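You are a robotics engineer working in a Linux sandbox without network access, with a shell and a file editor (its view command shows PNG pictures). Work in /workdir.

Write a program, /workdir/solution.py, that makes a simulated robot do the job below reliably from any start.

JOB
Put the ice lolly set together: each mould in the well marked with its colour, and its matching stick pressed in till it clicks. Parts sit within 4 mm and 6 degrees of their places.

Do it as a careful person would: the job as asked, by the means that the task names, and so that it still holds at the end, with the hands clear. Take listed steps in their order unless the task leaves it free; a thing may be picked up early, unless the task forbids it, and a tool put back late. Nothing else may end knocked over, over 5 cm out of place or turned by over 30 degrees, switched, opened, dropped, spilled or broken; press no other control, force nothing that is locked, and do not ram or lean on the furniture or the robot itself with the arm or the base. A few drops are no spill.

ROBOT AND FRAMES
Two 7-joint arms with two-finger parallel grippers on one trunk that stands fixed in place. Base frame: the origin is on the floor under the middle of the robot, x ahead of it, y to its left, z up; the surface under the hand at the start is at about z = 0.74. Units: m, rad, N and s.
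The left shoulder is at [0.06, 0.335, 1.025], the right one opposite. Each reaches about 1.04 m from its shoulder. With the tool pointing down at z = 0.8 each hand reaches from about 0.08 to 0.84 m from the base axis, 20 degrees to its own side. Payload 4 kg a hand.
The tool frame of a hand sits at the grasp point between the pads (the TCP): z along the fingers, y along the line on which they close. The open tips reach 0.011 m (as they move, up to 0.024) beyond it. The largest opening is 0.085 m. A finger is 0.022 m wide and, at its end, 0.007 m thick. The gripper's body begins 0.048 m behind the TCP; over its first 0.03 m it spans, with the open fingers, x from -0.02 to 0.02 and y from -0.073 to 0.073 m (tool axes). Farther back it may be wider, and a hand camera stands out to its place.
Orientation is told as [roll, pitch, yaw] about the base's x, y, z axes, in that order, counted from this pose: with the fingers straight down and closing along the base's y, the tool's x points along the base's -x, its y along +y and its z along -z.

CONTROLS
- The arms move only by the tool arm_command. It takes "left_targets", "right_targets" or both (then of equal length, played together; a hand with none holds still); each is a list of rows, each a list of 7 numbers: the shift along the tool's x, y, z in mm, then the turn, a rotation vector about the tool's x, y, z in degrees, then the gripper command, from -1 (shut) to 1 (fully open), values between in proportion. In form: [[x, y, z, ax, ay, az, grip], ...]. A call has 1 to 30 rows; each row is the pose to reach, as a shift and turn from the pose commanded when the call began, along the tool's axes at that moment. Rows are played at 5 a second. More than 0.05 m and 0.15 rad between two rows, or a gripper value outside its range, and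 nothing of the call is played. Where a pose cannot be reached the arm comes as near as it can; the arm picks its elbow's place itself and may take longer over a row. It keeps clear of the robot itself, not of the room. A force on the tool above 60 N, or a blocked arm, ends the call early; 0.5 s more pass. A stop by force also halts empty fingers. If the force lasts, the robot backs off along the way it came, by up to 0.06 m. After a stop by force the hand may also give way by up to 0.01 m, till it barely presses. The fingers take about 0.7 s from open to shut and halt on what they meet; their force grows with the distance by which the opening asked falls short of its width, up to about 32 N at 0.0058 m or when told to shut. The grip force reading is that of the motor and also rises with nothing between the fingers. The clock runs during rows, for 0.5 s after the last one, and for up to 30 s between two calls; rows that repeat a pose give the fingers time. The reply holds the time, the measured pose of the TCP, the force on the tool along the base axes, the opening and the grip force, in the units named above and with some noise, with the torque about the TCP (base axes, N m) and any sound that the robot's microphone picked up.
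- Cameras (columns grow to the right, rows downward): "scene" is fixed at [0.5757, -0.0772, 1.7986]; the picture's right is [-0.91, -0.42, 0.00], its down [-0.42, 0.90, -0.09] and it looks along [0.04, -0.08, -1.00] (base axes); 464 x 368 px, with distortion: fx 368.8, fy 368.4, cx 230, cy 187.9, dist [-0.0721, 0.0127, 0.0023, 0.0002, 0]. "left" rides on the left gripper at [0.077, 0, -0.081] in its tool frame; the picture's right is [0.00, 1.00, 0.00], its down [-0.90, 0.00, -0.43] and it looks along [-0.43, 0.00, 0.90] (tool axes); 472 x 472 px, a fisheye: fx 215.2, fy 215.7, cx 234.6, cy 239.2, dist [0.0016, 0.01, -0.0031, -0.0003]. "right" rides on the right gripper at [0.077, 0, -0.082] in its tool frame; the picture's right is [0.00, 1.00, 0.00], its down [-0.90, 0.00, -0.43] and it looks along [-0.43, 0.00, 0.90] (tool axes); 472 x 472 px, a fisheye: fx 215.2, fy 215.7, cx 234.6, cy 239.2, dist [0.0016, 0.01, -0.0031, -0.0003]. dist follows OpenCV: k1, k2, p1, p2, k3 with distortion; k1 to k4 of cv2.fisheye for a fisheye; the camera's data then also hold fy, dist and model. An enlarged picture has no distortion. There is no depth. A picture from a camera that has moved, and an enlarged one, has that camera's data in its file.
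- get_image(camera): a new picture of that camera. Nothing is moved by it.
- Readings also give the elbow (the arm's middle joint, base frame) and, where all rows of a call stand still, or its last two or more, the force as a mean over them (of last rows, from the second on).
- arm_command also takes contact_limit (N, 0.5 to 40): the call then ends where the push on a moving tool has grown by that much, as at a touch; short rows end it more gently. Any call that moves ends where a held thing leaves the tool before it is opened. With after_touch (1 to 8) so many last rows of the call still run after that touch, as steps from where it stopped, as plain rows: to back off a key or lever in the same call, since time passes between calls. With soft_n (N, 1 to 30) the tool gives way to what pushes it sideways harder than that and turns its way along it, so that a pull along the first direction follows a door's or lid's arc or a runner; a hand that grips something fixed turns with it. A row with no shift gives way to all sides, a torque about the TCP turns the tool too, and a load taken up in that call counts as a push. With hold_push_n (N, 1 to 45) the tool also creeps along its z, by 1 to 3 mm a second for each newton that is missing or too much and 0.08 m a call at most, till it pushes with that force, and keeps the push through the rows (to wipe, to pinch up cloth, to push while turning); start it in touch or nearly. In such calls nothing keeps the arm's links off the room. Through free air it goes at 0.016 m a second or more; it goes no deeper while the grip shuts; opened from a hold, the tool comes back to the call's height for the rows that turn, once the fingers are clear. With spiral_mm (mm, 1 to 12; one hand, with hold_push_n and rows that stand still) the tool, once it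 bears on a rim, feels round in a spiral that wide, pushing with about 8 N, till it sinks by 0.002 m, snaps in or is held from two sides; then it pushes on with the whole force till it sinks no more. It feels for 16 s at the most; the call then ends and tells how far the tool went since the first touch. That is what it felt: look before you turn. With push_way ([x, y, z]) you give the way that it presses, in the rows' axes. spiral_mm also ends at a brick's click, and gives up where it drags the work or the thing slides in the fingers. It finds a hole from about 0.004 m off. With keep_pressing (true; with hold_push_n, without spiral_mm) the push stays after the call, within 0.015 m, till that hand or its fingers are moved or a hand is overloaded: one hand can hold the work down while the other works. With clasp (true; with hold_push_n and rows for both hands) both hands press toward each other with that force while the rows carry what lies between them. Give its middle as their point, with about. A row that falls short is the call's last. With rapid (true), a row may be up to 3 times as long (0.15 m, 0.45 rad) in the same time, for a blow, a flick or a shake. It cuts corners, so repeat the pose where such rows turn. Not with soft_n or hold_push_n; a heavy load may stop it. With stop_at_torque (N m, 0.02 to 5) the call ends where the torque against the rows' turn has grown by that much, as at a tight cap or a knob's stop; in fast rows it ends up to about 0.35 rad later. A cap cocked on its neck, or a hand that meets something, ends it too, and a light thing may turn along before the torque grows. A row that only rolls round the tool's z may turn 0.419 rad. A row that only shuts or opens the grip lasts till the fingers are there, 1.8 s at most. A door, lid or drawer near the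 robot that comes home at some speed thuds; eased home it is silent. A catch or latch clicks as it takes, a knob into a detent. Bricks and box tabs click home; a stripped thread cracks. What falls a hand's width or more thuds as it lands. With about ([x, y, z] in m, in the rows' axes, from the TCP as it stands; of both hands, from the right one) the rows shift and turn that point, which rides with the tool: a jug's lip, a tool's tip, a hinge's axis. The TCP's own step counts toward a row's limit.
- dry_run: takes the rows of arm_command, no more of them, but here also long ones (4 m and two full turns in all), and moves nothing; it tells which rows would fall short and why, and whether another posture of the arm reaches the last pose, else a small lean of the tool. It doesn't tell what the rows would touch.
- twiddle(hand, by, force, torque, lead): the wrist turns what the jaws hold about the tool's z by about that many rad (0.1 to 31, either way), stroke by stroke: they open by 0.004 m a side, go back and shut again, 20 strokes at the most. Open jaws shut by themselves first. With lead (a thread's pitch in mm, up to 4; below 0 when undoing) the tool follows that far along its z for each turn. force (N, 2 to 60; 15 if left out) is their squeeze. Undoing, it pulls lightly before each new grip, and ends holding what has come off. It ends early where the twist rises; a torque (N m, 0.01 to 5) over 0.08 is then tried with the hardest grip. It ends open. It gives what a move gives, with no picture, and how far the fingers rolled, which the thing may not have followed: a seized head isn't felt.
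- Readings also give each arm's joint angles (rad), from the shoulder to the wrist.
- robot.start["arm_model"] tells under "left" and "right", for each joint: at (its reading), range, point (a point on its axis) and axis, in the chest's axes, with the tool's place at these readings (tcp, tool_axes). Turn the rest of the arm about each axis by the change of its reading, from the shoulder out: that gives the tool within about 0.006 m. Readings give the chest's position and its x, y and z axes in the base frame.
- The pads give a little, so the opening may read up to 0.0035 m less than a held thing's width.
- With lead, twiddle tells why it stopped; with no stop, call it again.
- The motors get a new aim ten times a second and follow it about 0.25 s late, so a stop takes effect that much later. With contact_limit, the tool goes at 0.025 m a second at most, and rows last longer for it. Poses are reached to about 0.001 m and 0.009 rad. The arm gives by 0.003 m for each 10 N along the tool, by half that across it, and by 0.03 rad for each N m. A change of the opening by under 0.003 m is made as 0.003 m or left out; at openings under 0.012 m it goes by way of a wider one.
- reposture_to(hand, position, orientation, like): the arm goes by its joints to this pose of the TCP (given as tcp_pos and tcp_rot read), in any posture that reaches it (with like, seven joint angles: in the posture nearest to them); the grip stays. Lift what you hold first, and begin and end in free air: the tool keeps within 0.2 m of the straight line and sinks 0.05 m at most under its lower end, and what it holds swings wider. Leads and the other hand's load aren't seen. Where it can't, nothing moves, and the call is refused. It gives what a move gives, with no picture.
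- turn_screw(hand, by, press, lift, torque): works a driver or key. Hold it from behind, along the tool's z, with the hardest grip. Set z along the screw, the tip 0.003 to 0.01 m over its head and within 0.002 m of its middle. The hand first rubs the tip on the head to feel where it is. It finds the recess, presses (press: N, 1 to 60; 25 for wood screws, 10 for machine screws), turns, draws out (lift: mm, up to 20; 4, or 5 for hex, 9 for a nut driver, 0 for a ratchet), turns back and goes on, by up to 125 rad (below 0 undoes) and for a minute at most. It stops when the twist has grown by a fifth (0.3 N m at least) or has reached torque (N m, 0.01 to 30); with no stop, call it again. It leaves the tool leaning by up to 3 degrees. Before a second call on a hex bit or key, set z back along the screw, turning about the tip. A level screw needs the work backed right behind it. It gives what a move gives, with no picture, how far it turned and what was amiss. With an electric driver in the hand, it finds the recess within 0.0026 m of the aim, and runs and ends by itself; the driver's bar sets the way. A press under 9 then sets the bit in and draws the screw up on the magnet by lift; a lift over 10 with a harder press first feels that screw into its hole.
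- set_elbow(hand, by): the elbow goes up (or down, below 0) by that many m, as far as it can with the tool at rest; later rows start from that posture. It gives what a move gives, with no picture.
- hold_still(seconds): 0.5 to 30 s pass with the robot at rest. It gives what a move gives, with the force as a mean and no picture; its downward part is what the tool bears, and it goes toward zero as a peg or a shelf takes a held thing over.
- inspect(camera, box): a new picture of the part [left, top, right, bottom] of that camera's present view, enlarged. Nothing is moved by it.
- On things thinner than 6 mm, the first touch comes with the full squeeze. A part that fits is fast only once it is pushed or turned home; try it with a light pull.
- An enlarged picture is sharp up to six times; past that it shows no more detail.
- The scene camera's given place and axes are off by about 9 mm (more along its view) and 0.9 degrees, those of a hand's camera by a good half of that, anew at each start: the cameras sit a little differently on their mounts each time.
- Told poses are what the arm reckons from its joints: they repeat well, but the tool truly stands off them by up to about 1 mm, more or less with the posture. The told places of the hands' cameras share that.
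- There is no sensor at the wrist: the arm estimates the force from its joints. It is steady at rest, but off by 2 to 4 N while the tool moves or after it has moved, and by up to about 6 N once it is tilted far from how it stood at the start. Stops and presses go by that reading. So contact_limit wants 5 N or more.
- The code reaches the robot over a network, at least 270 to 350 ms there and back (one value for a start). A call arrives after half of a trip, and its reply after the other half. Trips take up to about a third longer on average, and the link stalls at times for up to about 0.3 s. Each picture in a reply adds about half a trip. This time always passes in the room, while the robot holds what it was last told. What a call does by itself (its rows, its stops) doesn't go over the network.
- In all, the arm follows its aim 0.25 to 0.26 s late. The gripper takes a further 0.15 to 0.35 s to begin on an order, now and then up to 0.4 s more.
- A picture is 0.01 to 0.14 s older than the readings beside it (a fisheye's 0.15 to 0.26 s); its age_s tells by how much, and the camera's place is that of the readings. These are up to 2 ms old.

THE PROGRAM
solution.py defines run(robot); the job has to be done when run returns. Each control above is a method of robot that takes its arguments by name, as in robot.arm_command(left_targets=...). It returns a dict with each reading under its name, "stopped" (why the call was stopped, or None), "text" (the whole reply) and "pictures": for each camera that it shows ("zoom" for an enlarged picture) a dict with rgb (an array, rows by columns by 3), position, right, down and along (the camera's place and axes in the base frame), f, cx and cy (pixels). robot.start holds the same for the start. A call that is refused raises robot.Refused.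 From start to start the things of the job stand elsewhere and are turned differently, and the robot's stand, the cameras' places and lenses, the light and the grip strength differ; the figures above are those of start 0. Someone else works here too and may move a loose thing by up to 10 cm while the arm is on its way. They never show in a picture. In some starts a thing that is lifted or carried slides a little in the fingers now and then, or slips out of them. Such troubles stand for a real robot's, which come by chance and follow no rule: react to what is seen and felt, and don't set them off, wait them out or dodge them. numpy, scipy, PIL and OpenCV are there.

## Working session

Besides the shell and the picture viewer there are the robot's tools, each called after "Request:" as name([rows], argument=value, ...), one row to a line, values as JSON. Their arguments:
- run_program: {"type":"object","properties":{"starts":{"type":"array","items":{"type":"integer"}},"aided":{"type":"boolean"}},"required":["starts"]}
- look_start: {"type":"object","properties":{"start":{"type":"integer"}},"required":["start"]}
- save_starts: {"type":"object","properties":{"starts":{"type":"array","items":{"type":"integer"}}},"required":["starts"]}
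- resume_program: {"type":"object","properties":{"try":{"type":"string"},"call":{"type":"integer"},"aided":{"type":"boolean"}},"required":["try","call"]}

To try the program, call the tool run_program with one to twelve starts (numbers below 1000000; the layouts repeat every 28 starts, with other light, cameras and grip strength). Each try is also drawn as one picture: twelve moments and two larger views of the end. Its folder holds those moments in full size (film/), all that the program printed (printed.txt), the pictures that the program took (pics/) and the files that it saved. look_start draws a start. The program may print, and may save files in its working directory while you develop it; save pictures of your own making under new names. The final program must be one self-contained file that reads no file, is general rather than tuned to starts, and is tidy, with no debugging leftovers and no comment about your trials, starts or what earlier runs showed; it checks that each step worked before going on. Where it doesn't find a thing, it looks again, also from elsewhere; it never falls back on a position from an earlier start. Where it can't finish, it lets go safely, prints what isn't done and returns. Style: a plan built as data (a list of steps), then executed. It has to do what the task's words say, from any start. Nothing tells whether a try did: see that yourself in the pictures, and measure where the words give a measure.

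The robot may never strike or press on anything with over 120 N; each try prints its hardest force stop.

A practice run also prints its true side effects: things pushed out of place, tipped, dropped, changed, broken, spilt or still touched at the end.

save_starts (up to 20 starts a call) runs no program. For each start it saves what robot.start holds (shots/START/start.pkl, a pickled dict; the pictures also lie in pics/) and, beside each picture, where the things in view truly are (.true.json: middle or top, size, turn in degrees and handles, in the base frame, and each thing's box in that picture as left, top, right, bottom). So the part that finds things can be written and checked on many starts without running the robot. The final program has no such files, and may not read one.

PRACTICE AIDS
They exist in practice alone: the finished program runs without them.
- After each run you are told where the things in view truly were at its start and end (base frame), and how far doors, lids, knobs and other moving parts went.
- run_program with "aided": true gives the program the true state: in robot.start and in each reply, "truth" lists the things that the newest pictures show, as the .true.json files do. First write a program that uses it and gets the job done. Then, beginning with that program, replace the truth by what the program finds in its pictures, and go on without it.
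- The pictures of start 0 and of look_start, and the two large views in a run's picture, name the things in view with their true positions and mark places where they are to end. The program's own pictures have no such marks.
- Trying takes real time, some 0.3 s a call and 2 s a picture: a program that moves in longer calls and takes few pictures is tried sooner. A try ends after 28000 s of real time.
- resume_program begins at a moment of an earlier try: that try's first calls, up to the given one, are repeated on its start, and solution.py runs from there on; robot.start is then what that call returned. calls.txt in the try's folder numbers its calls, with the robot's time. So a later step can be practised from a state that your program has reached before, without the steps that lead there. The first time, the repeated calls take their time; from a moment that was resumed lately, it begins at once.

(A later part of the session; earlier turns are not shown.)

```bash
cd /workdir && cat src/d_view.py src/e_fit.py src/e_search.py
```

```text
# ---------------------------------------------------------------- pictures

HUES = {"red": (-15, 13), "orange": (13, 30.5), "wood": (30.5, 42), "yellow": (42, 62),
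        "green": (95, 155), "blue": (200, 235), "purple": (255, 300)}
PAINT = {name: i + 1 for i, name in enumerate(HUES)}
GREY, UNSURE = 0, len(HUES) + 1


def grey_balance(rgb, guess=None):
    """Channel gains that make the table top grey."""
    pixels = cv2.blur(rgb.astype(np.float32), (5, 5))[::4, ::4].reshape(-1, 3)
    pixels = pixels[(pixels.min(axis=1) > 55) & (pixels.max(axis=1) < 235)]
    tint = np.ones(3) if guess is None else guess
    shares = pixels / pixels.mean(axis=1, keepdims=True)
    for width in (0.2, 0.1, 0.04) if guess is None else (0.04,):
        near = shares[np.abs(shares - tint).max(axis=1) < width]
        if len(near) > 300:
            tint = np.median(near, axis=0)
    return tint


def camera_pose(picture):
    axes = np.array([picture["right"], picture["down"], picture["along"]], float).T
    return frame(picture["position"], turn(turn_vector(axes)))


class View:
    """One picture with its camera, and each pixel sorted by colour."""

    def __init__(self, picture, camera, tint, mount=np.eye(4)):
        self.camera = camera
        self.told = camera_pose(picture)
        self.pose = self.told @ mount
        self.focus = np.array([picture["f"], picture.get("fy", picture["f"])])
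        self.middle = np.array([picture["cx"], picture["cy"]])
        self.model, self.dist = picture.get("model"), picture.get("dist")
        self.blinds = []
        self.rgb = picture["rgb"].astype(np.float32) / grey_balance(picture["rgb"], tint).astype(np.float32)
        hue, saturation, value = cv2.split(cv2.cvtColor(cv2.GaussianBlur(self.rgb, (0, 0), 0.8), cv2.COLOR_RGB2HSV))
        hue = (hue + 40) % 360 - 40
        self.value = value
        self.paint = np.where((saturation < 0.17) & (value > 50), GREY, UNSURE).astype(np.uint8)
        self.tone = np.zeros_like(self.paint)
        for name, (low, high) in HUES.items():
            self.tone[(saturation * value > 6) & (hue >= low) & (hue < high)] = PAINT[name]
        coloured = (self.tone > 0) & (saturation > np.where(hue < 70, 0.39, 0.27)) & (saturation * value > 9)
        self.paint[coloured] = self.tone[coloured]
        self.saturation = saturation

    def project(self, points, pose=None):
        pose = self.pose if pose is None else pose
        local = (points - pose[:3, 3]) @ pose[:3, :3]
        if self.model == "fisheye":
            radius = np.maximum(np.hypot(local[..., 0], local[..., 1]), 1e-9)
            angle = np.arctan2(radius, local[..., 2])
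            bent = angle * np.polyval([*self.dist[::-1], 1], np.minimum(angle, 1.3) ** 2)
            return local[..., :2] * (bent / radius)[..., None] * self.focus + self.middle
        flat = local[..., :2] / np.maximum(local[..., 2:], 1e-4)
        if self.dist is not None:
            k1, k2, p1, p2, k3 = self.dist
            x, y = flat[..., 0], flat[..., 1]
            r2 = np.minimum(x * x + y * y, 1.6)
            gain = 1 + r2 * (k1 + r2 * (k2 + r2 * k3))
            flat = np.stack([x * gain + 2 * p1 * x * y + p2 * (r2 + 2 * x * x),
                             y * gain + 2 * p2 * x * y + p1 * (r2 + 2 * y * y)], axis=-1)
        return flat * self.focus + self.middle

    def rays(self, pixels):
        flat = (np.asarray(pixels, float).reshape(-1, 2) - self.middle) / self.focus
        if self.model == "fisheye":
            bent = np.linalg.norm(flat, axis=1, keepdims=True)
            angle = bent
            for _ in range(4):
                angle = bent / np.polyval([*self.dist[::-1], 1], np.minimum(angle, 1.3) ** 2)
            local = np.c_[unit(flat) * np.sin(angle), np.cos(angle)]
        else:
            if self.dist is not None:
                flat = cv2.undistortPoints(flat[:, None], np.eye(3), np.array(self.dist, float))[:, 0]
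            local = unit(np.c_[flat, np.ones(len(flat))])
        return local @ self.pose[:3, :3].T

    def at_height(self, pixels, height):
        rays = self.rays(pixels)
        return self.pose[:3, 3] + rays * (height - self.pose[2, 3]) / np.minimum(rays[:, 2:], -1e-3)

    def inside(self, pixels, border=1):
        size = np.array(self.paint.shape[::-1])
        fits = np.all((pixels >= border) & (pixels <= size - 1 - border), axis=-1)
        if self.model == "fisheye":
            fits &= np.linalg.norm(pixels - self.middle, axis=-1) < size[0] / 2 - 4 - border
        return fits

    def index(self, pixels):
        spots = np.clip(np.rint(pixels), 0, np.array(self.paint.shape[::-1]) - 1).astype(int)
        return spots[..., 1], spots[..., 0]

    def paint_at(self, pixels):
        return np.where(self.inside(pixels), self.paint[self.index(pixels)], UNSURE)

    def strength(self, colour, pixels):
        index = self.index(pixels)
        return np.where(self.tone[index] == PAINT[colour], self.saturation[index], 0)

    def scale_at(self, point):
        """Pixels to a metre at a point."""
        return self.focus[0] / np.linalg.norm(point - self.pose[:3, 3])

    def covered_by(self, pieces):
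        """The pixels that some convex pieces cover, with a little rim."""
        mask = np.zeros_like(self.paint)
        for piece in pieces:
            corners = cv2.convexHull(np.rint(np.clip(self.project(piece), -2000, 2000)).astype(np.int32))
            cv2.fillConvexPoly(mask, corners, 1)
            cv2.polylines(mask, [corners], True, 1, int(3 + 0.002 * self.scale_at(piece[0])))
        return mask > 0

    def blobs(self, colour, least=12, without=()):
        """The pixel lists of the patches of one colour, but for what some convex pieces account for."""
        mask = cv2.medianBlur(((self.paint == PAINT[colour]) & ~self.covered_by(without)).astype(np.uint8), 3)
        count, index, stats, _ = cv2.connectedComponentsWithStats(mask)
        return [np.argwhere(index == i)[:, ::-1].astype(float) for i in range(1, count) if stats[i, 4] >= least]


def hidden(eye, points, boxes, margin=0.0):
    """Which points lie behind or inside one of the boxes (pose, half size), seen from the eye."""
    if not boxes:
        return np.zeros(len(points), bool)
    poses, halves = stacked(boxes)
    halves = halves[:, None] + margin
    start = (eye - poses[:, None, :3, 3]) @ poses[:, :3, :3]
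    way = (points - eye) @ poses[:, :3, :3]
    way[np.abs(way) < 1e-9] = 1e-9
    one, other = (-halves - start) / way, (halves - start) / way
    enter, leave = np.minimum(one, other).max(axis=2), np.maximum(one, other).min(axis=2)
    return ((enter < leave) & (enter < 1) & (enter > 0)).any(axis=0)


def outline(pieces, eye, spacing, twins=()):
    """Points on the silhouette of convex pieces, and the outward direction at each.

    Twins are other pieces of the same colour, against which no edge shows."""
    ahead = unit(np.mean([piece.mean(axis=0) for piece in pieces], axis=0) - eye)
    across = unit(np.cross(ahead, X if abs(ahead[0]) < 0.8 else Y))
    axes = np.array([across, np.cross(ahead, across), ahead])

    def flatten(points):
        local = (points - eye) @ axes.T
        return local[:, :2] / np.maximum(local[:, 2:], 1e-3)

    rims = []
    for piece in [*pieces, *twins]:
        rims.append(piece[cv2.convexHull(flatten(piece).astype(np.float32), returnPoints=False)[:, 0]])
    points, outward, owner = [], [], []
    for i, rim in enumerate(rims[:len(pieces)]):
        sides = np.roll(rim, -1, axis=0) - rim
        normals = np.cross(sides, unit(rim - eye))
        lengths = np.linalg.norm(normals, axis=1)
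        ends = np.cumsum(lengths)
        marks = np.arange(spacing / 2, ends[-1], spacing)
        side = np.searchsorted(ends, marks)
        points.append(rim[side] + sides[side] * (1 - (ends[side] - marks) / lengths[side])[:, None])
        outward.append(unit(normals[side]))
        owner.append(np.full(len(side), i))
    points, outward, owner = np.concatenate(points), np.concatenate(outward), np.concatenate(owner)
    free = np.ones(len(points), bool)
    probes = flatten(points + 0.0012 * outward)
    for i, rim in enumerate(rims):
        corners = flatten(rim)
        sides, offsets = np.roll(corners, -1, axis=0) - corners, probes[:, None] - corners
        covered = (sides[:, 0] * offsets[..., 1] - sides[:, 1] * offsets[..., 0] > 0).all(axis=1)
        free &= ~covered | (owner == i)
    return points[free], outward[free]


def find_edges(view, colour, points, outward, reach):
    """Where the colour really ends near each outline point: which were found, image normals, pixels."""
    pixels = view.project(points)
    normals = unit(view.project(points + 1e-4 * outward) - pixels)
    steps = np.arange(-np.ceil(reach) - 3, np.ceil(reach) + 4)
    own = view.strength(colour, pixels[:, None] + steps[:, None] * normals[:, None])
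    before, after = (own[:, :-5] + own[:, 1:-4]) / 2, (own[:, 4:-1] + own[:, 5:]) / 2
    half = (before + after) / 2
    ends = (before > 0.16) & (after < 0.45 * before) & (own[:, 2:-3] >= half) & (own[:, 3:-2] < half)
    places = steps[2:-3] + 0.5
    rough = pixels + places[np.argmin(np.where(ends, np.abs(places), 1e9), axis=1)][:, None] * normals
    fine = np.arange(-3.5, 3.01, 0.5)
    spots = (rough[:, None] + fine[:, None] * normals[:, None]).astype(np.float32)
    profile = cv2.remap(view.rgb, spots[..., 0], spots[..., 1], cv2.INTER_LINEAR)
    profile -= 0.85 * profile.mean(axis=2, keepdims=True)
    inner, outer = profile[:, :2].mean(axis=1), profile[:, -2:].mean(axis=1)
    contrast = np.maximum(np.sum((inner - outer) ** 2, axis=1), 1e-6)
    share = np.einsum("nsc,nc->ns", profile - outer[:, None], inner - outer) / contrast[:, None]
    edge = fine[0] - 0.25 + 0.5 * np.clip(2 * share - 0.5, 0, 1).sum(axis=1)
    found = ends.any(axis=1) & (contrast > 100) & view.inside(rough, 4)
    return found, normals, rough + edge[:, None] * normals


SWELL = 0.0003
STRETCH = 0.008


@dataclass
class Fit:
    """A pose and the length of its outline in sight, with the shares of that on edges and on bare ground."""
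    pose: np.ndarray
    seen: float
    agree: float
    bare: float

    def holds(self, agree=0.6, seen=0.06):
        return self.agree >= agree and self.seen >= seen

    def fails(self):
        return self.seen > 0.1 and (self.agree < 0.35 or self.bare > 0.12 and self.agree < 0.75)


def fit_pose(shapes, views, guess, spread, reach, others=(), axes=np.eye(3), screens=None):
    """Draws the pose of shapes (colour: convex pieces) to the edges in the views.

    Spread tells how far it may shift along and turn about the axes. Other things may be in the way,
    and for each colour some further boxes, the screens.
    The whole outline may look a little swollen or shrunk, which is the seventh unknown."""
    pose, swell, basis = guess.copy(), 0.0, block_diag(axes, axes, 1)
    prior = basis @ np.diag(1 / np.r_[spread, SWELL] ** 2) @ basis.T
    blinds = [solid for thing in others for solid in thing.boxes()]
    twins = {colour: [piece for thing in others if thing.colour == colour for piece in thing.pieces()]
             for colour in shapes}
    for width in [reach, reach, 0.6 * reach, 0.35 * reach, min(0.002, reach), 0.0012, 0.0012]:
        normal, pull, seen, good, bare = np.zeros((7, 7)), np.zeros(7), 1e-9, 0.0, 0.0
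        for view, (colour, pieces) in itertools.product(views, shapes.items()):
            eye, scale = view.pose[:3, 3], view.scale_at(pose[:3, 3])
            spacing, pixels = max(0.002, 2 / scale), max(width * scale, 2.0)
            points, outward = outline([carry(pose, piece) for piece in pieces], eye, spacing, twins[colour])
            covers = [*view.blinds, *blinds, *(screens[colour] if screens else ())]
            clear = view.inside(view.project(points), 5) & ~hidden(eye, points, covers)
            points, outward = points[clear], outward[clear]
            if len(points) == 0:
                continue
            found, normals, edges = find_edges(view, colour, points, outward, pixels)
            here = view.project(points)
            miss = np.sum(normals * (here - edges), axis=1) + swell * scale
            slope = np.stack([np.sum(normals * (view.project(points + 1e-5 * a) - here), axis=1)
                              for a in (X, Y, Z)], axis=1) / 1e-5
            jacobian = np.c_[slope, np.cross(points - pose[:3, 3], slope), np.full(len(points), scale)]
            weight = found / (1 + (miss / (0.4 * pixels)) ** 2) / (0.8 + 0.0003 * scale) ** 2 * spacing / STRETCH
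            normal += jacobian.T @ (jacobian * weight[:, None])
            pull += jacobian.T @ (weight * miss)
            matched = found & (np.abs(miss) < max(1.2, 0.001 * scale))
            within = view.paint_at(here - 2 * normals)
            seen += spacing * np.sum(matched | np.isin(within, (GREY, UNSURE, PAINT[colour])))
            good += spacing * np.sum(matched)
            bare += spacing * np.sum(~matched & (within == GREY))
        away = np.r_[pose[:3, 3] - guess[:3, 3], turn_vector(pose[:3, :3] @ guess[:3, :3].T), swell]
        step = -np.linalg.solve(normal + prior + 1e-3 * np.diag(np.diag(normal)), pull + prior @ away)
        pose, swell = frame(pose[:3, 3] + step[:3], turn(step[3:6]) @ pose[:3, :3]), swell + step[6]
    return Fit(pose, seen, good / seen, bare / seen)


# ---------------------------------------------------------------- finding parts and holders

COMPASS = np.array([[np.cos(angle), np.sin(angle)] for angle in np.arange(16) * np.pi / 8])
PATCH_AREAS = {"mould": (2e-4, 7e-3), "stick": (2e-4, 7e-3), "holder": (3e-3, 3e-2)}
LOOSE = (0.02, 0.02, 0.02, 0.4, 0.4, 0.4)
LYING = (0.015, 0.015, 0.0015, 0.04, 0.04, 0.25)
FLAT = (0.02, 0.02, 0.001, 0.002, 0.002, 0.2)
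SEATED = (0.0025, 0.0025, 0.0008, 0.008, 0.008, 0.03)


def orientations(kind):
    """The ways in which a thing of this kind may be turned, its usual ones more closely spaced."""
    yaws = many_turns(Z, np.arange(36) * np.pi / 18)
    if kind == "holder":
        return yaws[:18]
    steps = np.arange(160) + 0.5
    tilts = many_turns(Z, 2.39996 * steps) @ many_turns(X, np.arccos(1 - steps / 80))
    any_way = (tilts[:, None] @ many_turns(Z, np.arange(8) * np.pi / 8)).reshape(-1, 3, 3)
    return np.concatenate([*(yaws @ rest[:3, :3] for rest in RESTS[kind]), any_way])


def twin_gap(a, b):
    """Distance and angle between two poses of a thing that looks the same after half a turn."""
    return min(gap(a, b), gap(a, b @ HALF_TURN), key=lambda both: both[1])


def over_table(point):
    return 0.2 < point[0] < 1.0 and -0.98 < point[1] < 0.68 and TABLE - 0.008 < point[2] < TABLE + 0.17


def patches(views, kind, colour, others):
    """The colour patches (view, pixels, sight line) that may be such a thing and are none of the others."""
    known = [piece for thing in others if thing.colour == colour for piece in thing.pieces()]
    printed = [solid for thing in others if thing.kind == "leaflet" for solid in thing.boxes()]
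    labels = [label for thing in others if thing.kind == "stand" for label in carry(thing.pose, LABELS)]
    least, most = PATCH_AREAS[kind]
    result = []
    for view in views:
        for blob in view.blobs(colour, without=known):
            middle = (blob.min(axis=0) + blob.max(axis=0)) / 2
            point = view.at_height(middle, TABLE + 0.04)[0]
            if (over_table(point) and least < len(blob) / view.scale_at(point) ** 2 < most
                    and not hidden(view.pose[:3, 3], point[None], printed)[0]
                    and all(np.linalg.norm(point - label) > 0.008 for label in labels)):
                result.append((view, blob, view.rays(middle)[0]))
    return result


def meetings(found):
    """Points where the sight lines of patches from several views meet, each with its patches, best first."""
    eyes, rays = np.array([view.pose[:3, 3] for view, _, _ in found]), np.array([ray for _, _, ray in found])
    across = np.eye(3) - rays[:, :, None] * rays[:, None]
    result = []
    for pair in map(list, itertools.combinations(range(len(found)), 2)):
        if abs(rays[pair[0]] @ rays[pair[1]]) > 0.99 or np.linalg.norm(eyes[pair[0]] - eyes[pair[1]]) < 0.03:
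            continue
        point = np.linalg.solve(across[pair].sum(axis=0), np.einsum("nij,nj->i", across[pair], eyes[pair]))
        misses = np.linalg.norm(np.einsum("nij,nj->ni", across, point - eyes), axis=1)
        if over_table(point) and misses[pair].max() < 0.016:
            members = np.flatnonzero(misses < 0.022)
            result.append((np.sum(0.03 - misses[members]), point, [found[i] for i in members]))
    distinct = []
    for _, point, members in sorted(result, key=lambda entry: -entry[0]):
        if all(np.linalg.norm(point - other) > 0.035 for other, _ in distinct):
            distinct.append((point, sorted(members, key=lambda patch: -len(patch[1]))[:4]))
    return distinct


def likely_poses(kind, point, members, count=4):
    """The poses near a point whose extents match those of the patches best, each with its mean miss."""
    corners = np.concatenate(PIECES[kind])
    middle = (corners.min(axis=0) + corners.max(axis=0)) / 2
    turns = orientations(kind)
    placed = (corners[ConvexHull(corners).vertices] - middle) @ turns.transpose(0, 2, 1) + point
    slopes, misses = [], []
    for view, blob, _ in members:
        scale = view.scale_at(point)
        slopes.append(COMPASS @ (view.project(point + 1e-3 * np.eye(3)) - view.project(point)).T / 1e-3 / scale)
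        misses.append(((blob @ COMPASS.T).max(axis=0) - (view.project(placed) @ COMPASS.T).max(axis=1)) / scale)
    slopes, misses = np.vstack(slopes), np.hstack(misses)
    weights = np.ones_like(misses)
    for _ in range(4):
        normal = np.einsum("hm,mi,mj->hij", weights, slopes, slopes) + 1e-3 * np.eye(3)
        shifts = np.linalg.solve(normal, ((weights * misses) @ slopes)[..., None])[..., 0]
        left = np.abs(misses - shifts @ slopes.T)
        weights = 1 / (1 + (left / 0.003) ** 2)
    sunk = np.maximum(0, TABLE - 0.004 - placed[..., 2].min(axis=1) - shifts[:, 2])
    costs = np.minimum(left, 0.008).mean(axis=1) + 0.2 * sunk
    chosen = []
    for i in np.argsort(costs)[:80]:
        pose = frame(point + shifts[i] - turns[i] @ middle, turns[i])
        if len(chosen) < count and all(twin_gap(pose, other)[1] > 0.4 for _, other in chosen):
            chosen.append((costs[i], pose))
    return chosen


def search(kinds, colour, views, others):
    """The best match (kind, fit) for a thing of one colour that is none of the others, or None."""
    found = patches(views, kinds[0], colour, others)
    best = None
    for point, members in meetings(found)[:6] if found else ():
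        guesses = [(cost, kind, pose) for kind in kinds for cost, pose in likely_poses(kind, point, members)]
        for cost, kind, pose in sorted(guesses, key=lambda guess: guess[0]):
            if cost > 0.006:
                break
            if kind == "holder":
                pose[2, 3] = TABLE
            fit = fit_pose({colour: PIECES[kind]}, [view for view, _, _ in members], pose,
                           FLAT if kind == "holder" else LOOSE, 0.008, others)
            above = min(carry(fit.pose, piece)[:, 2].min() for piece in PIECES[kind]) > TABLE - 0.005
            needed = best[1].agree if best else 0.45 if kind == "holder" else 0.62
            if above and fit.holds(needed, 0.2) and not fit.fails():
                best = kind, fit
                if fit.agree > 0.9:
                    return best
    return best
```

```bash
cd /workdir && cat src/g_pilot.py src/x_dev.py src/x_rec.py hook.py build.sh
```

```text
# ---------------------------------------------------------------- moving about

SWIVELS = np.linspace(-1.4, 1.4, 15)
SIDE = {"left": 1, "right": -1}
SIGHT = turn(-0.25 * Y) @ Z
OTHER_ARM = {hand: [box((-10, -265 * side, 950), (150, -445 * side, 1500)),
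                    box((230, -530 * side, 1050), (420, -710 * side, 1450))] for hand, side in SIDE.items()}


def leaning(position, yaw, lean):
    """A tool pose that points down and by lean ahead, turned by yaw."""
    return frame(position, turn(yaw * Z) @ turn(-lean * Y) @ TOOL_DOWN)


def link_points(joints):
    """Points along the upper arm and the forearm, from the joints' points."""
    shoulder, elbow, wrist = (joints[..., None, i, :] for i in (1, 3, 5))
    shares = np.linspace(0, 1, 5)[:, None]
    return np.concatenate([shoulder + shares[2:] * (elbow - shoulder), elbow + shares[1:] * (wrist - elbow)], axis=-2)


def filled_in(postures, step):
    """The postures passed as the joints turn evenly from each of some postures to the next."""
    pairs = zip(postures, postures[1:])
    return np.concatenate([np.linspace(a, b, int(np.abs(b - a).max() / step) + 2) for a, b in pairs])


def legs(*postures):
    return list(zip(postures, postures[1:]))


class Pilot:
    """Finds postures and ways for an arm, and takes it along them; the other arm waits aside."""

    def __init__(self, body, scene):
        self.body, self.scene = body, scene
        self.parked = set()

    def postures(self, hand, paths):
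        """For tool paths (n by m poses): the cost of the best way to hold the arm, and its m postures."""
        arm, count = self.body.arms[hand], paths.shape[:2]
        q = arm.solve(paths.reshape(-1, 4, 4), SWIVELS).reshape(*count, len(SWIVELS), 7)
        slack = np.minimum(q - arm.low, arm.high - q)
        bend, wrist = q[..., 3].min(axis=1), np.abs(q[..., 5]).min(axis=1)
        slack = np.delete(slack, 3, axis=-1).min(axis=(1, 3))
        folded = arm.high[3] - q[..., 3].max(axis=1)
        jerk = np.abs(q - q[:, :1]).max(axis=(1, 3))
        cost = (0.4 * np.abs(SWIVELS - 0.4 * SIDE[hand]) + 6 * np.maximum(0, 0.45 - slack)
                + 4 * np.maximum(0, 0.7 - bend) + 4 * np.maximum(0, 0.3 - folded)
                + 3 * np.maximum(0, 0.5 - wrist) + np.maximum(0, jerk - 0.5)
                + 0.1 * np.abs(q[:, 0] - self.body.posture(hand)).max(axis=-1))
        cost[(slack < 0.12) | (bend < 0.22) | (folded < 0.04) | (wrist < 0.15) | (jerk > 1.3)] = np.inf
        usable = np.isfinite(cost)
        if usable.any():
            links = link_points(arm.forward(q.swapaxes(1, 2)[usable].reshape(-1, 7))[1])
            room = box_distance(links, [TABLE_TOP, *ROOM, ANYTHING, *OTHER_ARM[hand]]).reshape(usable.sum(), -1)
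            cost[usable] += np.where(room.min(axis=1) < 0.055, np.inf, 0)
        best = cost.argmin(axis=1)
        return cost.min(axis=1), q[np.arange(count[0]), :, best]

    def raised(self, hand, posture, height):
        """A posture with the tool higher by about that much, drawn in where the arm is at its length."""
        arm = self.body.arms[hand]
        for _ in range(int(np.ceil(height / 0.04))):
            tool = arm.forward(posture)[0][0]
            inward = unit(arm.shoulder - tool[:3, 3]) * (1, 1, 0)
            steps = [shifted(tool, 0.04 * Z + pull * inward) for pull in (0, 0.01, 0.02, -0.02)]
            higher, arrived = arm.refine([posture] * len(steps), np.array(steps), 10)
            usable = arrived & (arm.slack(higher) > 0.05) & (higher[:, 3] > 0.2)
            if not usable.any():
                break
            posture = higher[np.argmax(usable)]
        return posture

    def is_free(self, hand, leg, obstacles):
        """Whether the arm can pass through some postures with everything kept well clear."""
        tools, joints, _ = self.body.arms[hand].forward(filled_in(leg, 0.04))
        return (clearance(tools, self.body.boxes(hand), obstacles).min() > 0.022
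                and box_distance(link_points(joints), obstacles + OTHER_ARM[hand]).min() > 0.045)

    def glide(self, hand, leg):
        """Leads the tool along the way it has as the arm passes through some postures, and ends in the last."""
        body, arm, posture = self.body, self.body.arms[hand], leg[-1]
        tools = arm.forward(filled_in(leg, 0.01))[0]
        steps = [max(np.array(gap(a, b)) / (0.035, 0.095)) for a, b in zip(tools, tools[1:])]
        progress = np.r_[0, np.cumsum(steps)]
        marks = np.linspace(0, progress[-1], int(1.1 * progress[-1]) + 2)[1:]
        kept = body.follow(hand, tools[np.minimum(np.searchsorted(progress, marks), len(tools) - 1)])
        off = np.abs(posture - body.posture(hand)).max()
        if not kept or off > 0.9: log('glide', hand, kept, len(marks), np.round(posture - body.posture(hand), 2))  #DEV
        if not kept:
            self.swing(hand, posture)
        elif off > 0.45:
            for stop in np.linspace(body.posture(hand), posture, int(off / 0.5) + 2)[1:]:
                body.swing(hand, arm.refine(stop, tools[-1])[0][0])

    def swing(self, hand, posture, splits=3):
        """Has the robot turn the joints to a posture, in halves where it finds the way too wide."""
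        start = self.body.posture(hand)
        if self.body.swing(hand, posture):
            return
        if splits == 0:
            raise Setback(f"the {hand} arm found no way")
        self.swing(hand, (start + posture) / 2, splits - 1)
        self.swing(hand, posture, splits - 1)

    def arch(self, hand, start, end):
        """Postures between two others, each raised where the tool would sink on the way."""
        stops = np.linspace(start, end, 6)[1:-1]
        heights = self.body.arms[hand].forward(stops)[0][:, 2, 3]
        return [self.raised(hand, stop, 1.04 - height) for stop, height in zip(stops, heights)]

    def straight(self, hand, start, end):
        """Postures from one to another that keep the tool on a straight line; None where the arm has none."""
        arm = self.body.arms[hand]
        stops = np.linspace(start, end, 9)
        tools = arm.forward(stops)[0]
        tools[:, :3, 3] = np.linspace(tools[0, :3, 3], tools[-1, :3, 3], len(stops))
        leg, arrived = arm.refine(stops, tools, 12)
        usable = arrived & (arm.slack(leg) > 0.05) & (leg[:, 3] > 0.2) & (np.abs(leg[:, 5]) > 0.15)
        return leg if usable[1:-1].all() and np.abs(leg - stops).max() < 0.9 else None

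    def routes(self, hand, start, end):
        """Lists of legs that lead from over one posture to over another, the plainest first.

        A part is carried straight and low, so that it stays on the table if it falls."""
        lifts = (0, 0.04, 0.08, 0.12, 0.2)
        starts, ends = ({lift: self.raised(hand, q, lift) for lift in lifts} for q in (start, end))
        pairs = [(starts[rise], ends[fall]) for rise, fall in sorted(itertools.product(lifts, repeat=2), key=sum)]
        for first, last in pairs if self.body.holds(hand) else ():
            leg = self.straight(hand, first, last)
            if leg is not None:
                yield [leg]
        middle = self.postures(hand, leaning((0.5, 0.2 * SIDE[hand], 1.08), 0, 0.3)[None, None])[1][0, 0]
        for detour, (first, last) in itertools.product(([], [middle]), pairs):
            yield legs(first, *detour, last)
        for first, last in ((starts[lift], ends[lift]) for lift in (0.12, 0.2)):
            yield legs(first, *self.arch(hand, first, last), last)
            yield legs(first, *self.arch(hand, first, middle), middle, *self.arch(hand, middle, last), last)

    def travel(self, hand, goal, posture=None):
        """Takes the tool to a pose: straight up as far as needed, over, and straight down."""
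        body, arm = self.body, self.body.arms[hand]
        if posture is None:
            cost, postures = self.postures(hand, goal[None, None])
            if not np.isfinite(cost[0]):
                raise Setback(f"a pose is out of the {hand} arm's reach")
            posture = postures[0, 0]
        start, end = body.posture(hand), arm.refine(posture, goal)[0][0]
        known = self.scene.obstacles()
        worlds = [known + [ANYTHING]]
        if self.scene.sure:
            worlds = [known + [ANYTHING_LOW if body.holds(hand) else ANYTHING], known]
        way = next((way for obstacles in worlds for way in self.routes(hand, start, end)
                    if all(self.is_free(hand, leg, obstacles) for leg in way)), None)
        if way is None:
            raise Setback(f"there is no free way for the {hand} arm")
        if len(way) > 1 or body.holds(hand): log('travel', len(way), len(way[0]), arm.forward(np.array([start, way[0][0], way[-1][-1], end]))[0][:, 2, 3])  #DEV
        self.parked.discard(hand)
        if not np.allclose(way[0][0], start):
            body.go(hand, arm.forward(way[0][0])[0][0])
        for leg in way:
            self.glide(hand, leg)
        body.go(hand, goal)

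    def park(self, hand):
        if hand not in self.parked:
            self.travel(hand, leaning((0.33, 0.62 * SIDE[hand], 1.08), 0.3 * SIDE[hand], 0.1))
            self.parked.add(hand)

    def make_room_for(self, hand):
        self.park(HANDS[1 - HANDS.index(hand)])

    def viewpoints(self, hand, target, count):
        """Tool poses from which a hand's camera sees a point, as unlike each other as the arm can make them."""
        eye = self.body.cameras[hand][:3, 3]
        grid = np.array(list(itertools.product(np.arange(-np.pi, np.pi, np.pi / 8), (-0.2, 0.05, 0.35, 0.6),
                                               (0.22, 0.27, 0.33, 0.42))))
        poses = np.array([leaning(target, yaw, lean) @ frame(-eye - distance * SIGHT) for yaw, lean, distance in grid])
        cost = self.postures(hand, poses[:, None])[0] + 6 * grid[:, 2]
        cost[clearance(poses, self.body.boxes(hand), [ANYTHING, *self.scene.obstacles()]) < 0.025] = np.inf
        sights, sides = poses[:, :3, :3] @ SIGHT, poses[:, :3, 1]
        novelty, chosen = 2 - 2 * np.linalg.norm(sights + Z, axis=1), []
        while len(chosen) < count and np.isfinite(cost).any():
            best = np.argmin(cost - novelty)
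            cost[best] = np.inf
            apart = 4 * np.linalg.norm(sights - sights[best], axis=1) + np.linalg.norm(sides - sides[best], axis=1)
            novelty = np.minimum(novelty, apart) if chosen else np.minimum(apart, 3)
            chosen.append(best)
        return list(poses[chosen])


import pickle, time
def rpy2R(r): return Rotation.from_euler('xyz',r).as_matrix()@TOOL_DOWN
def R2rpy(R): return Rotation.from_matrix(R@TOOL_DOWN).as_euler('xyz')
class B:
    def __init__(s,robot):
        s.r=robot; s.last=dict(robot.start); s.grip={'left':1,'right':1}; s.log=[]
        s.arm={h:Arm(robot.start['arm_model'][h],np.array(robot.start['chest position'])) for h in HANDS} if 'arm_model' in robot.start else None
    def up(s,o):
        s.last.update(o); return o
    def pose(s,h): return frame(s.last[h+'_tcp_pos'],rpy2R(s.last[h+'_tcp_rot']))
    def q(s,h): return np.array(s.last[h+'_joint angles'])
    def brief(s,h,o,tag=''):
        print(tag,'t',o['t'],o[h+'_tcp_pos'],o[h+'_tcp_rot'],'F',o[h+'_force'],'w',o[h+'_width'],o[h+'_finger_force'],'q',o[h+'_joint angles'],o['stopped'],{k:v for k,v in o.items() if not k.startswith(('left_','right_','chest','left joints','right joints')) and k not in('t','text','stopped','truth','pictures')})
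    def go(s,h,T,grip=None,step=0.04,astep=0.13,hold=1,**kw):
        if grip is not None: s.grip[h]=grip
        while True:
            D=inverse(s.pose(h))@T; d=D[:3,3]; w=turn_vector(D[:3,:3])
            n=int(max(1,np.ceil(np.linalg.norm(d)/step),np.ceil(np.linalg.norm(w)/astep)))
            rows=[[*(d*1000*k/n),*np.degrees(w*k/n),s.grip[h]] for k in range(1,min(n,30-hold)+1)]
            rows+=[rows[-1]]*hold
            o=s.up(s.r.arm_command(**{h+'_targets':[[float(v) for v in r] for r in rows]},**kw))
            if n<=30-hold or o['stopped']: return o
    def rel(s,h,rows,**kw):
        s.grip[h]=rows[-1][6]
        return s.up(s.r.arm_command(**{h+'_targets':[[float(v) for v in r] for r in rows]},**kw))
    def ik(s,h,T):
        A=s.arm[h]; sw=np.linspace(-1.2,1.2,13); q=A.solve(T[None],sw)[0]; q,ok=A.refine(q,T)
        c=0.3*np.abs(sw-(0.4 if h=='left' else -0.4))+3*np.maximum(0,0.4-A.slack(q))+100*(~ok)+100*(A.slack(q)<0.03)+2*np.maximum(0,0.5-np.abs(q[:,5]))
        return q[np.argmin(c)] if c.min()<50 else None
    def jump(s,h,T):
        q=s.ik(h,T)
        if q is None: print('no ik'); return None
        t0=s.last['t']; q0=s.q(h)
        try: o=s.up(s.r.reposture_to(hand=h,position=T[:3,3].tolist(),orientation=R2rpy(T[:3,:3]).tolist(),like=q.tolist()))
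        except s.r.Refused as e: print('refused',e); return None
        print('jump dq %.2f'%np.abs(q-q0).max(),'dt %.1f'%(o['t']-t0),'qerr',np.round(s.q(h)-q,2),'err',np.round(gap(s.pose(h),T),4),o['stopped'])
        return o
    def pic(s,h,box=None,tag=''):
        o=s.r.get_image(camera=h) if box is None else s.r.inspect(camera=h,box=[int(v) for v in box])
        s.up(o); s.log.append((tag,h,box,dict(s.last),o)); return o
    def zoomat(s,h,p,r,tag=''):
        c=s.r.start['pictures'][h] if 'arm_model' in s.r.start else dict(f=215.2,cx=234.6,cy=239.2)
        C=s.pose(h)@CAM; v=carry(inverse(C),p); th=np.arctan2(np.hypot(v[0],v[1]),v[2]); uv=c['f']*th*unit(v[:2])+[c['cx'],c['cy']]
        k=c['f']*r/np.linalg.norm(v)
        return s.pic(h,np.clip([uv[0]-k,uv[1]-k,uv[0]+k,uv[1]+k],0,471),tag)
    def save(s): pickle.dump(s.log,open('log.pkl','wb'))
CAM=frame([0.0767,0,-0.0813],np.array([[0,1,0],[-0.9018,0,-0.4322],[-0.4322,0,0.9018]]).T)
def lookpose(p,d,yaw,tilt):
    R=turn(Z*yaw)@turn(Y*tilt)@TOOL_DOWN
    return frame(np.array(p)-R@(CAM[:3,3]+d*CAM[:3,2]),R)
def tru(o,n):
    for t in o['truth']:
        if t['name']==n: return t
LOG=[]
def log(*a):
    out=[]; i=0; a=list(a)
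    while i<len(a):
        x=a[i]
        if isinstance(x,Fit):
            D=a[i+1]; out.append('seen %.2f agree %.2f bare %.2f d %s r %s'%(x.seen,x.agree,x.bare,np.round((x.pose[:3,3]-D[:3,3])*1000,1),np.round(np.degrees(turn_vector(x.pose[:3,:3]@D[:3,:3].T)),1))); i+=1
        elif isinstance(x,Move):
            g=x.grip; out.append('%s %.0f/%.0f%s %s %s'%(x.hand,g.width*1000,np.degrees(np.arccos(-g.grasp[2,2]))*np.sign(g.grasp[2,0]+1e-9),'' if np.allclose(g.aim,g.grasp,atol=0.2) else 'skew',x.place,np.round(x.pose[:2,3],3)))
        elif isinstance(x,(float,np.floating)): out.append('%.4f'%x)
        elif isinstance(x,tuple): out.append(str(np.round(x,4)))
        else: out.append(str(x))
        i+=1
    LOG.append('[%d] '%CALLS[0]+' '.join(out))
CALLS=[0]
_print=print
def print(*a,**k):
    _print(*a,**k); log('>>>>',*a)
import pickle, time, traceback
class Recorder:
    """dev only: logs calls and replies (without pixels) for offline replay"""
    def __init__(s, robot):
        s._r=robot; s.Refused=robot.Refused; s.start=robot.start; s._log=[('start',{},s._strip(robot.start))]
    def _strip(s,o):
        o=dict(o); o['pictures']={k:{**p,'rgb':cv2.imencode('.png',p['rgb'])[1]} for k,p in o.get('pictures',{}).items()}; return o
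    def __getattr__(s,name):
        f=getattr(s._r,name)
        def call(**kw):
            CALLS[0]+=1
            try: o=f(**kw)
            except s.Refused as e:
                s._log.append((name,kw,('refused',str(e)))); raise
            s._log.append((name,kw,s._strip(o))); return o
        return call
    def _save(s): pickle.dump(s._log,open('rec.pkl','wb'))
_run=run
def run(robot):
    rec=Recorder(robot); t0=time.process_time()
    try: _run(rec)
    except Exception: traceback.print_exc(file=__import__('sys').stdout)
    finally:
        rec._save(); open('log.txt','w').write('\n'.join(LOG)+'\n'); print('calls',len(rec._log),'cpu %.0f'%(time.process_time()-t0))


import random
_rng=random.Random(0)
P_DROP,P_MOVE=0.2,0.25
_init=Job.__init__
def _i(s,robot):
    _rng.seed(str(robot.start['left_tcp_pos'])+str(robot.start['pictures']['left']['rgb'].sum())); _init(s,robot)
Job.__init__=_i
_follow=Body.follow
def _f(s,hand,poses):
    if s.holds(hand) and s.readings['t']<2600 and _rng.random()<P_DROP:
        k=min(len(poses),_rng.randrange(1,int(1.3*len(poses))+2)); _follow(s,hand,poses[:k])
        load,s.load=s.load,None; log('HOOK drop',load.part,s.pose(hand)[:3,3])
        s.grip(hand,s.width(hand)+0.015); s.load=load; s.grip(hand,0)
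    return _follow(s,hand,poses)
Body.follow=_f
_seat=Job.seat; _done=set()
def _s(s,kind,colour):
    sc=s.scene; part=sc.parts[kind,colour]
    if (kind,colour) not in _done and _rng.random()<P_MOVE and part.pose is not None:
        th=_rng.choice([part,part,sc.stand,sc.stand,_rng.choice([t for t in sc.loose() if t.pose is not None and not t.seated])])
        for _ in range(50):
            a,r=_rng.uniform(0,7),_rng.uniform(0.02,0.1); c=th.middle()*(1,1,0)
            P=frame(c+r*np.array([np.cos(a),np.sin(a),0]),turn(_rng.uniform(-.3,.3)*Z))@frame(-c)@th.pose
            ob=[b for t in sc.known(without=th) if not(th is sc.stand and t.seated) for b in t.boxes()]
            if 0.33<P[0,3]<0.78 and clearance(P,SOLIDS[th.kind],ob)>0.01:
                log('HOOK move',th,(P-th.pose)[:2,3])
                if th is sc.stand: sc.place_stand(P)
                else: th.pose=P
                break
    _done.add((kind,colour))
    return _seat(s,kind,colour)
Job.seat=_s
#!/bin/bash
# build.sh          -> final solution ;  build.sh dev [extra files] -> with recorder
cd /workdir
if [ "$1" = dev ]; then shift; cat src/[a-w]_*.py "$@" src/x_rec.py > solution.py; else cat src/[a-w]_*.py | grep -v "#DEV" > solution.py; fi
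python3 -m py_compile solution.py && wc -l solution.py
```

```bash
cd /workdir && cat st.py ed.py show.py pic.py tru.py mc.py && ls
```

```text
"""state of a recorded run at a call, by replay with the run's own code"""
from rp import *
import glob,io,contextlib
class Stop(BaseException): pass
def state(run,start,call,hook=None):
    d=glob.glob('/workdir/runs/%03d_start%s'%(int(run),start))[0]
    G={}; exec(open(d+'/solution.py').read().split('import pickle, time, traceback')[0],G)
    r=Replay(run,start); jobs=[]
    init=G['Job'].__init__
    def i2(s,robot): init(s,robot); jobs.append(s)
    G['Job'].__init__=i2
    r.L=r.L[:call]
    if hook: hook(G,r)
    try:
        with contextlib.redirect_stdout(io.StringIO()): G['run'](r)
    except End as e:
        if 'over' not in str(e): print(e)
    return G,jobs[0]
def sub(f,a,b,n=1):
    f='/workdir/src/'+f
    s=open(f).read(); assert s.count(a)==n or (n==0 and a in s),(f,s.count(a),a); open(f,'w').write(s.replace(a,b))
def cut(f,a,b,new):
    """replace from the start of a up to (not including) b"""
    f='/workdir/src/'+f
    s=open(f).read(); assert s.count(a)==1,(f,s.count(a),a); i=s.index(a); j=s.index(b,i+1) if b else len(s); open(f,'w').write(s[:i]+new+s[j:])
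import sys
from rp import *
run=sys.argv[1]; st=None
if ':' in run: run,st=run.split(':')
L=load(run,st)
for rng in sys.argv[2:]:
    a,b=(rng.split('-')+[rng])[:2]
    for i in range(int(a),int(b)+1):
        n,kw,o=L[i]
        if isinstance(o,tuple): print(i,n,o); continue
        h='left' if ('left_targets' in kw or kw.get('hand')=='left' or kw.get('camera')=='left') else 'right'
        if n in('inspect','get_image'): print(i,n,kw); continue
        t=kw.get(h+'_targets')
        print(i,n,h,(len(t),np.round(t[-1],1)) if t else '',{k:v for k,v in kw.items() if 'targets' not in k and n=='arm_command'},'pos',o[h+'_tcp_pos'],'F',o[h+'_force'],'w',o[h+'_width'],'t',o['t'],o.get('heard',''),(o['stopped'] or '')[:150])
import sys
from rp import *
run=sys.argv[1]; st=None
if ':' in run: run,st=run.split(':')
L=load(run,st)
cols,sz=int(sys.argv[2]),int(sys.argv[3])
ims=[]
for rng in sys.argv[4:]:
    a,b=(rng.split('-')+[rng])[:2]
    for i in range(int(a),min(int(b)+1,len(L))):
        o=L[i][2]
        if isinstance(o,dict):
            for k,p in o['pictures'].items():
                im=p['rgb'][...,::-1]; s=sz/max(im.shape[:2]); im=cv2.resize(im,None,fx=s,fy=s,interpolation=cv2.INTER_AREA)
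                t=np.zeros((sz,sz,3),np.uint8); t[:im.shape[0],:im.shape[1]]=im
                cv2.putText(t,str(i),(3,16),0,0.55,(0,255,255),2); ims.append(t)
while len(ims)%cols: ims.append(np.zeros((sz,sz,3),np.uint8))
cv2.imwrite('v/a.png',np.vstack([np.hstack(ims[i:i+cols]) for i in range(0,len(ims),cols)]))
import sys
from rp import *
run=sys.argv[1]; st=None
if ':' in run: run,st=run.split(':')
L=load(run,st); keys=sys.argv[2].split(','); last={}
a,b=map(int,sys.argv[3].split('-')) if len(sys.argv)>3 else (0,len(L))
for i in range(a,min(b+1,len(L))):
    o=L[i][2]
    if isinstance(o,dict):
        for t in o.get('truth',[]):
            if any(k in t['name'] for k in keys):
                v=np.r_[np.array(t['centre'])*1000,t['yaw'],t['tilt']]; n=t['name']+('L' if 'holder' in t['name'] and v[1]>-200 else '')
                if n not in last or np.abs(v-last[n]).max()>1.5: print(i,n.replace('lolly ',''),v); last[n]=v
"""Monte Carlo of drops: does the planner find a way?  mc.py N [seed0]"""
import os; os.environ['OPENBLAS_NUM_THREADS']='1'
from t9 import *
from multiprocessing import Pool
def scene_for(s):
    sc=Scene(); sc.well_colours=COLS; hs=iter(sc.holders); sc.sure=True
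    for t in world(s):
        if t.kind=='stand': sc.stand.pose=t.pose
        elif t.kind=='holder':
            h=next(hs,None)
            if h: h.pose=t.pose
        else: sc.parts[t.kind,t.colour].pose=t.pose
    for x in (0.87,0.91,0.95,0.99,1.03):
        P=level(x,sc.stand.pose[1,3],-np.pi/2)
        if clearance(P,SOLIDS['leaflet'],[b for t in sc.known() for b in t.boxes()])>0.02: break
    sc.leaflet.pose=P
    return sc
def solve(sc,pl,p):
    o=''
    for i in range(7):
        m=pl.next_move(p)
        if m is None:
            t1=time.process_time(); u=pl.push(p)
            if u:
                d=(u[1][2]-u[1][1])[:3,3]; p.pose=shifted(p.pose,d*0.75); o+=' PUSH%s[%.1fs]'%(u[0][0],time.process_time()-t1); continue
            c=pl.clearing_move(p)
            if c is None: return False,o+' NONE'
            c[0].pose=c[1].pose; o+=' (%s)'%c[0]; continue
        o+=' '+m.hand[0].upper()+gname(m.grip)+{'seat':'','rim':'^','table':'_'}[m.place]; p.pose=m.pose
        if m.place=='seat': return True,o
    return False,o+' LOOP'
def setup(seed):
    rng=np.random.default_rng(seed); s=seed%28; sc=scene_for(s); pl=Planner(Pilot(Body(R(s)),sc),sc)
    far=sc.stand.pose[0,1]>0
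    order=[('mould',c) for c in COLOURS]+[('stick',c) for c in (COLOURS if far else COLOURS[3:]+COLOURS[:3])]
    k=rng.integers(12)
    for key in order[:k]: q=sc.parts[key]; q.pose=sc.well(q.colour); q.seated=True
    p=sc.parts[order[k]]
    if p.pose is None: return None
    a,b=p.pose[:2,3].copy(),sc.well(p.colour)[:2,3]
    for _ in range(200):
        xy=a+rng.choice([0,0,rng.random(),rng.random(),1])*(b-a)+rng.normal(0,0.045,2)
        rest=RESTS[p.kind][rng.choice(4,p=[.1,.7,.1,.1]) if p.kind=='mould' else rng.choice(2,p=[.85,.15])]
        on=np.all(np.abs(carry(inverse(sc.stand.pose),[*xy,TABLE])[:2])<(.1,.05))
        P=level(*xy,rng.random()*2*np.pi,TABLE+0.0405*on)@rest
        if clearance(P,SOLIDS[p.kind],sc.obstacles(without=p)[1:])>0: break
    else: return None
    p.pose=P
    return s,k,sc,pl,p,on
def one(seed):
    z=setup(seed)
    if z is None: return None
    s,k,sc,pl,p,on=z; t0=time.process_time()
    near=min((box_distance(p.corners(),t.boxes()).min(),t.kind) for t in sc.known(without=p))
    d='%d L%d k%d %s%s xy %s up %s near %.0f %s:'%(seed,s,k,p.kind,' ON' if on else '',p.pose[:2,3].round(2),p.pose[2,:3].round(1),near[0]*1000,near[1])
    ok,o=solve(sc,pl,p)
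    return ok,p.kind,d+o+' %.0fs'%(time.process_time()-t0)
if __name__=='__main__':
    seeds=range(int(sys.argv[1])) if len(sys.argv)==2 else list(map(int,sys.argv[1:]))
    Rs=[r for r in Pool(2).map(one,seeds,1) if r]; pickle.dump(Rs,open('v/mc.pkl','wb'))
    for k in RESTS: print(k,sum(r[0] for r in Rs if r[1]==k),'of',sum(r[1]==k for r in Rs))
    for r in Rs:
        if not r[0] or len(sys.argv)>2: print(r[2])
__pycache__
base0.py
build.sh
ck.py
col.py
d13.py
d14.py
devv.py
dr.py
e1.py
e2.py
ed.py
ev.py
ev2.py
ev3.py
ev4.py
ev5.py
ev6.py
evcal.py
evcal2.py
exp.py
hook.py
ins.py
m1.py
m2.pkl
m2.py
m3.py
m4.py
m5.py
mc.py
mkcal.py
mkset.py
ml.py
mont.py
mv.py
pic.py
pics
pics.py
rp.py
runs
rv.py
shots
show.py
sl.py
solution.py
solution_dev_backup.py
sp_test.py
src
src_018
src_020
st.py
start0
t1.py
t10.py
t11.py
t12.py
t13.py
t14.py
t15.py
t16.py
t17.py
t18.py
t2.py
t3.py
t4.py
t5.py
t6.py
t7.py
t8.py
t9.py
t9b.py
tr.py
tru.py
v
```

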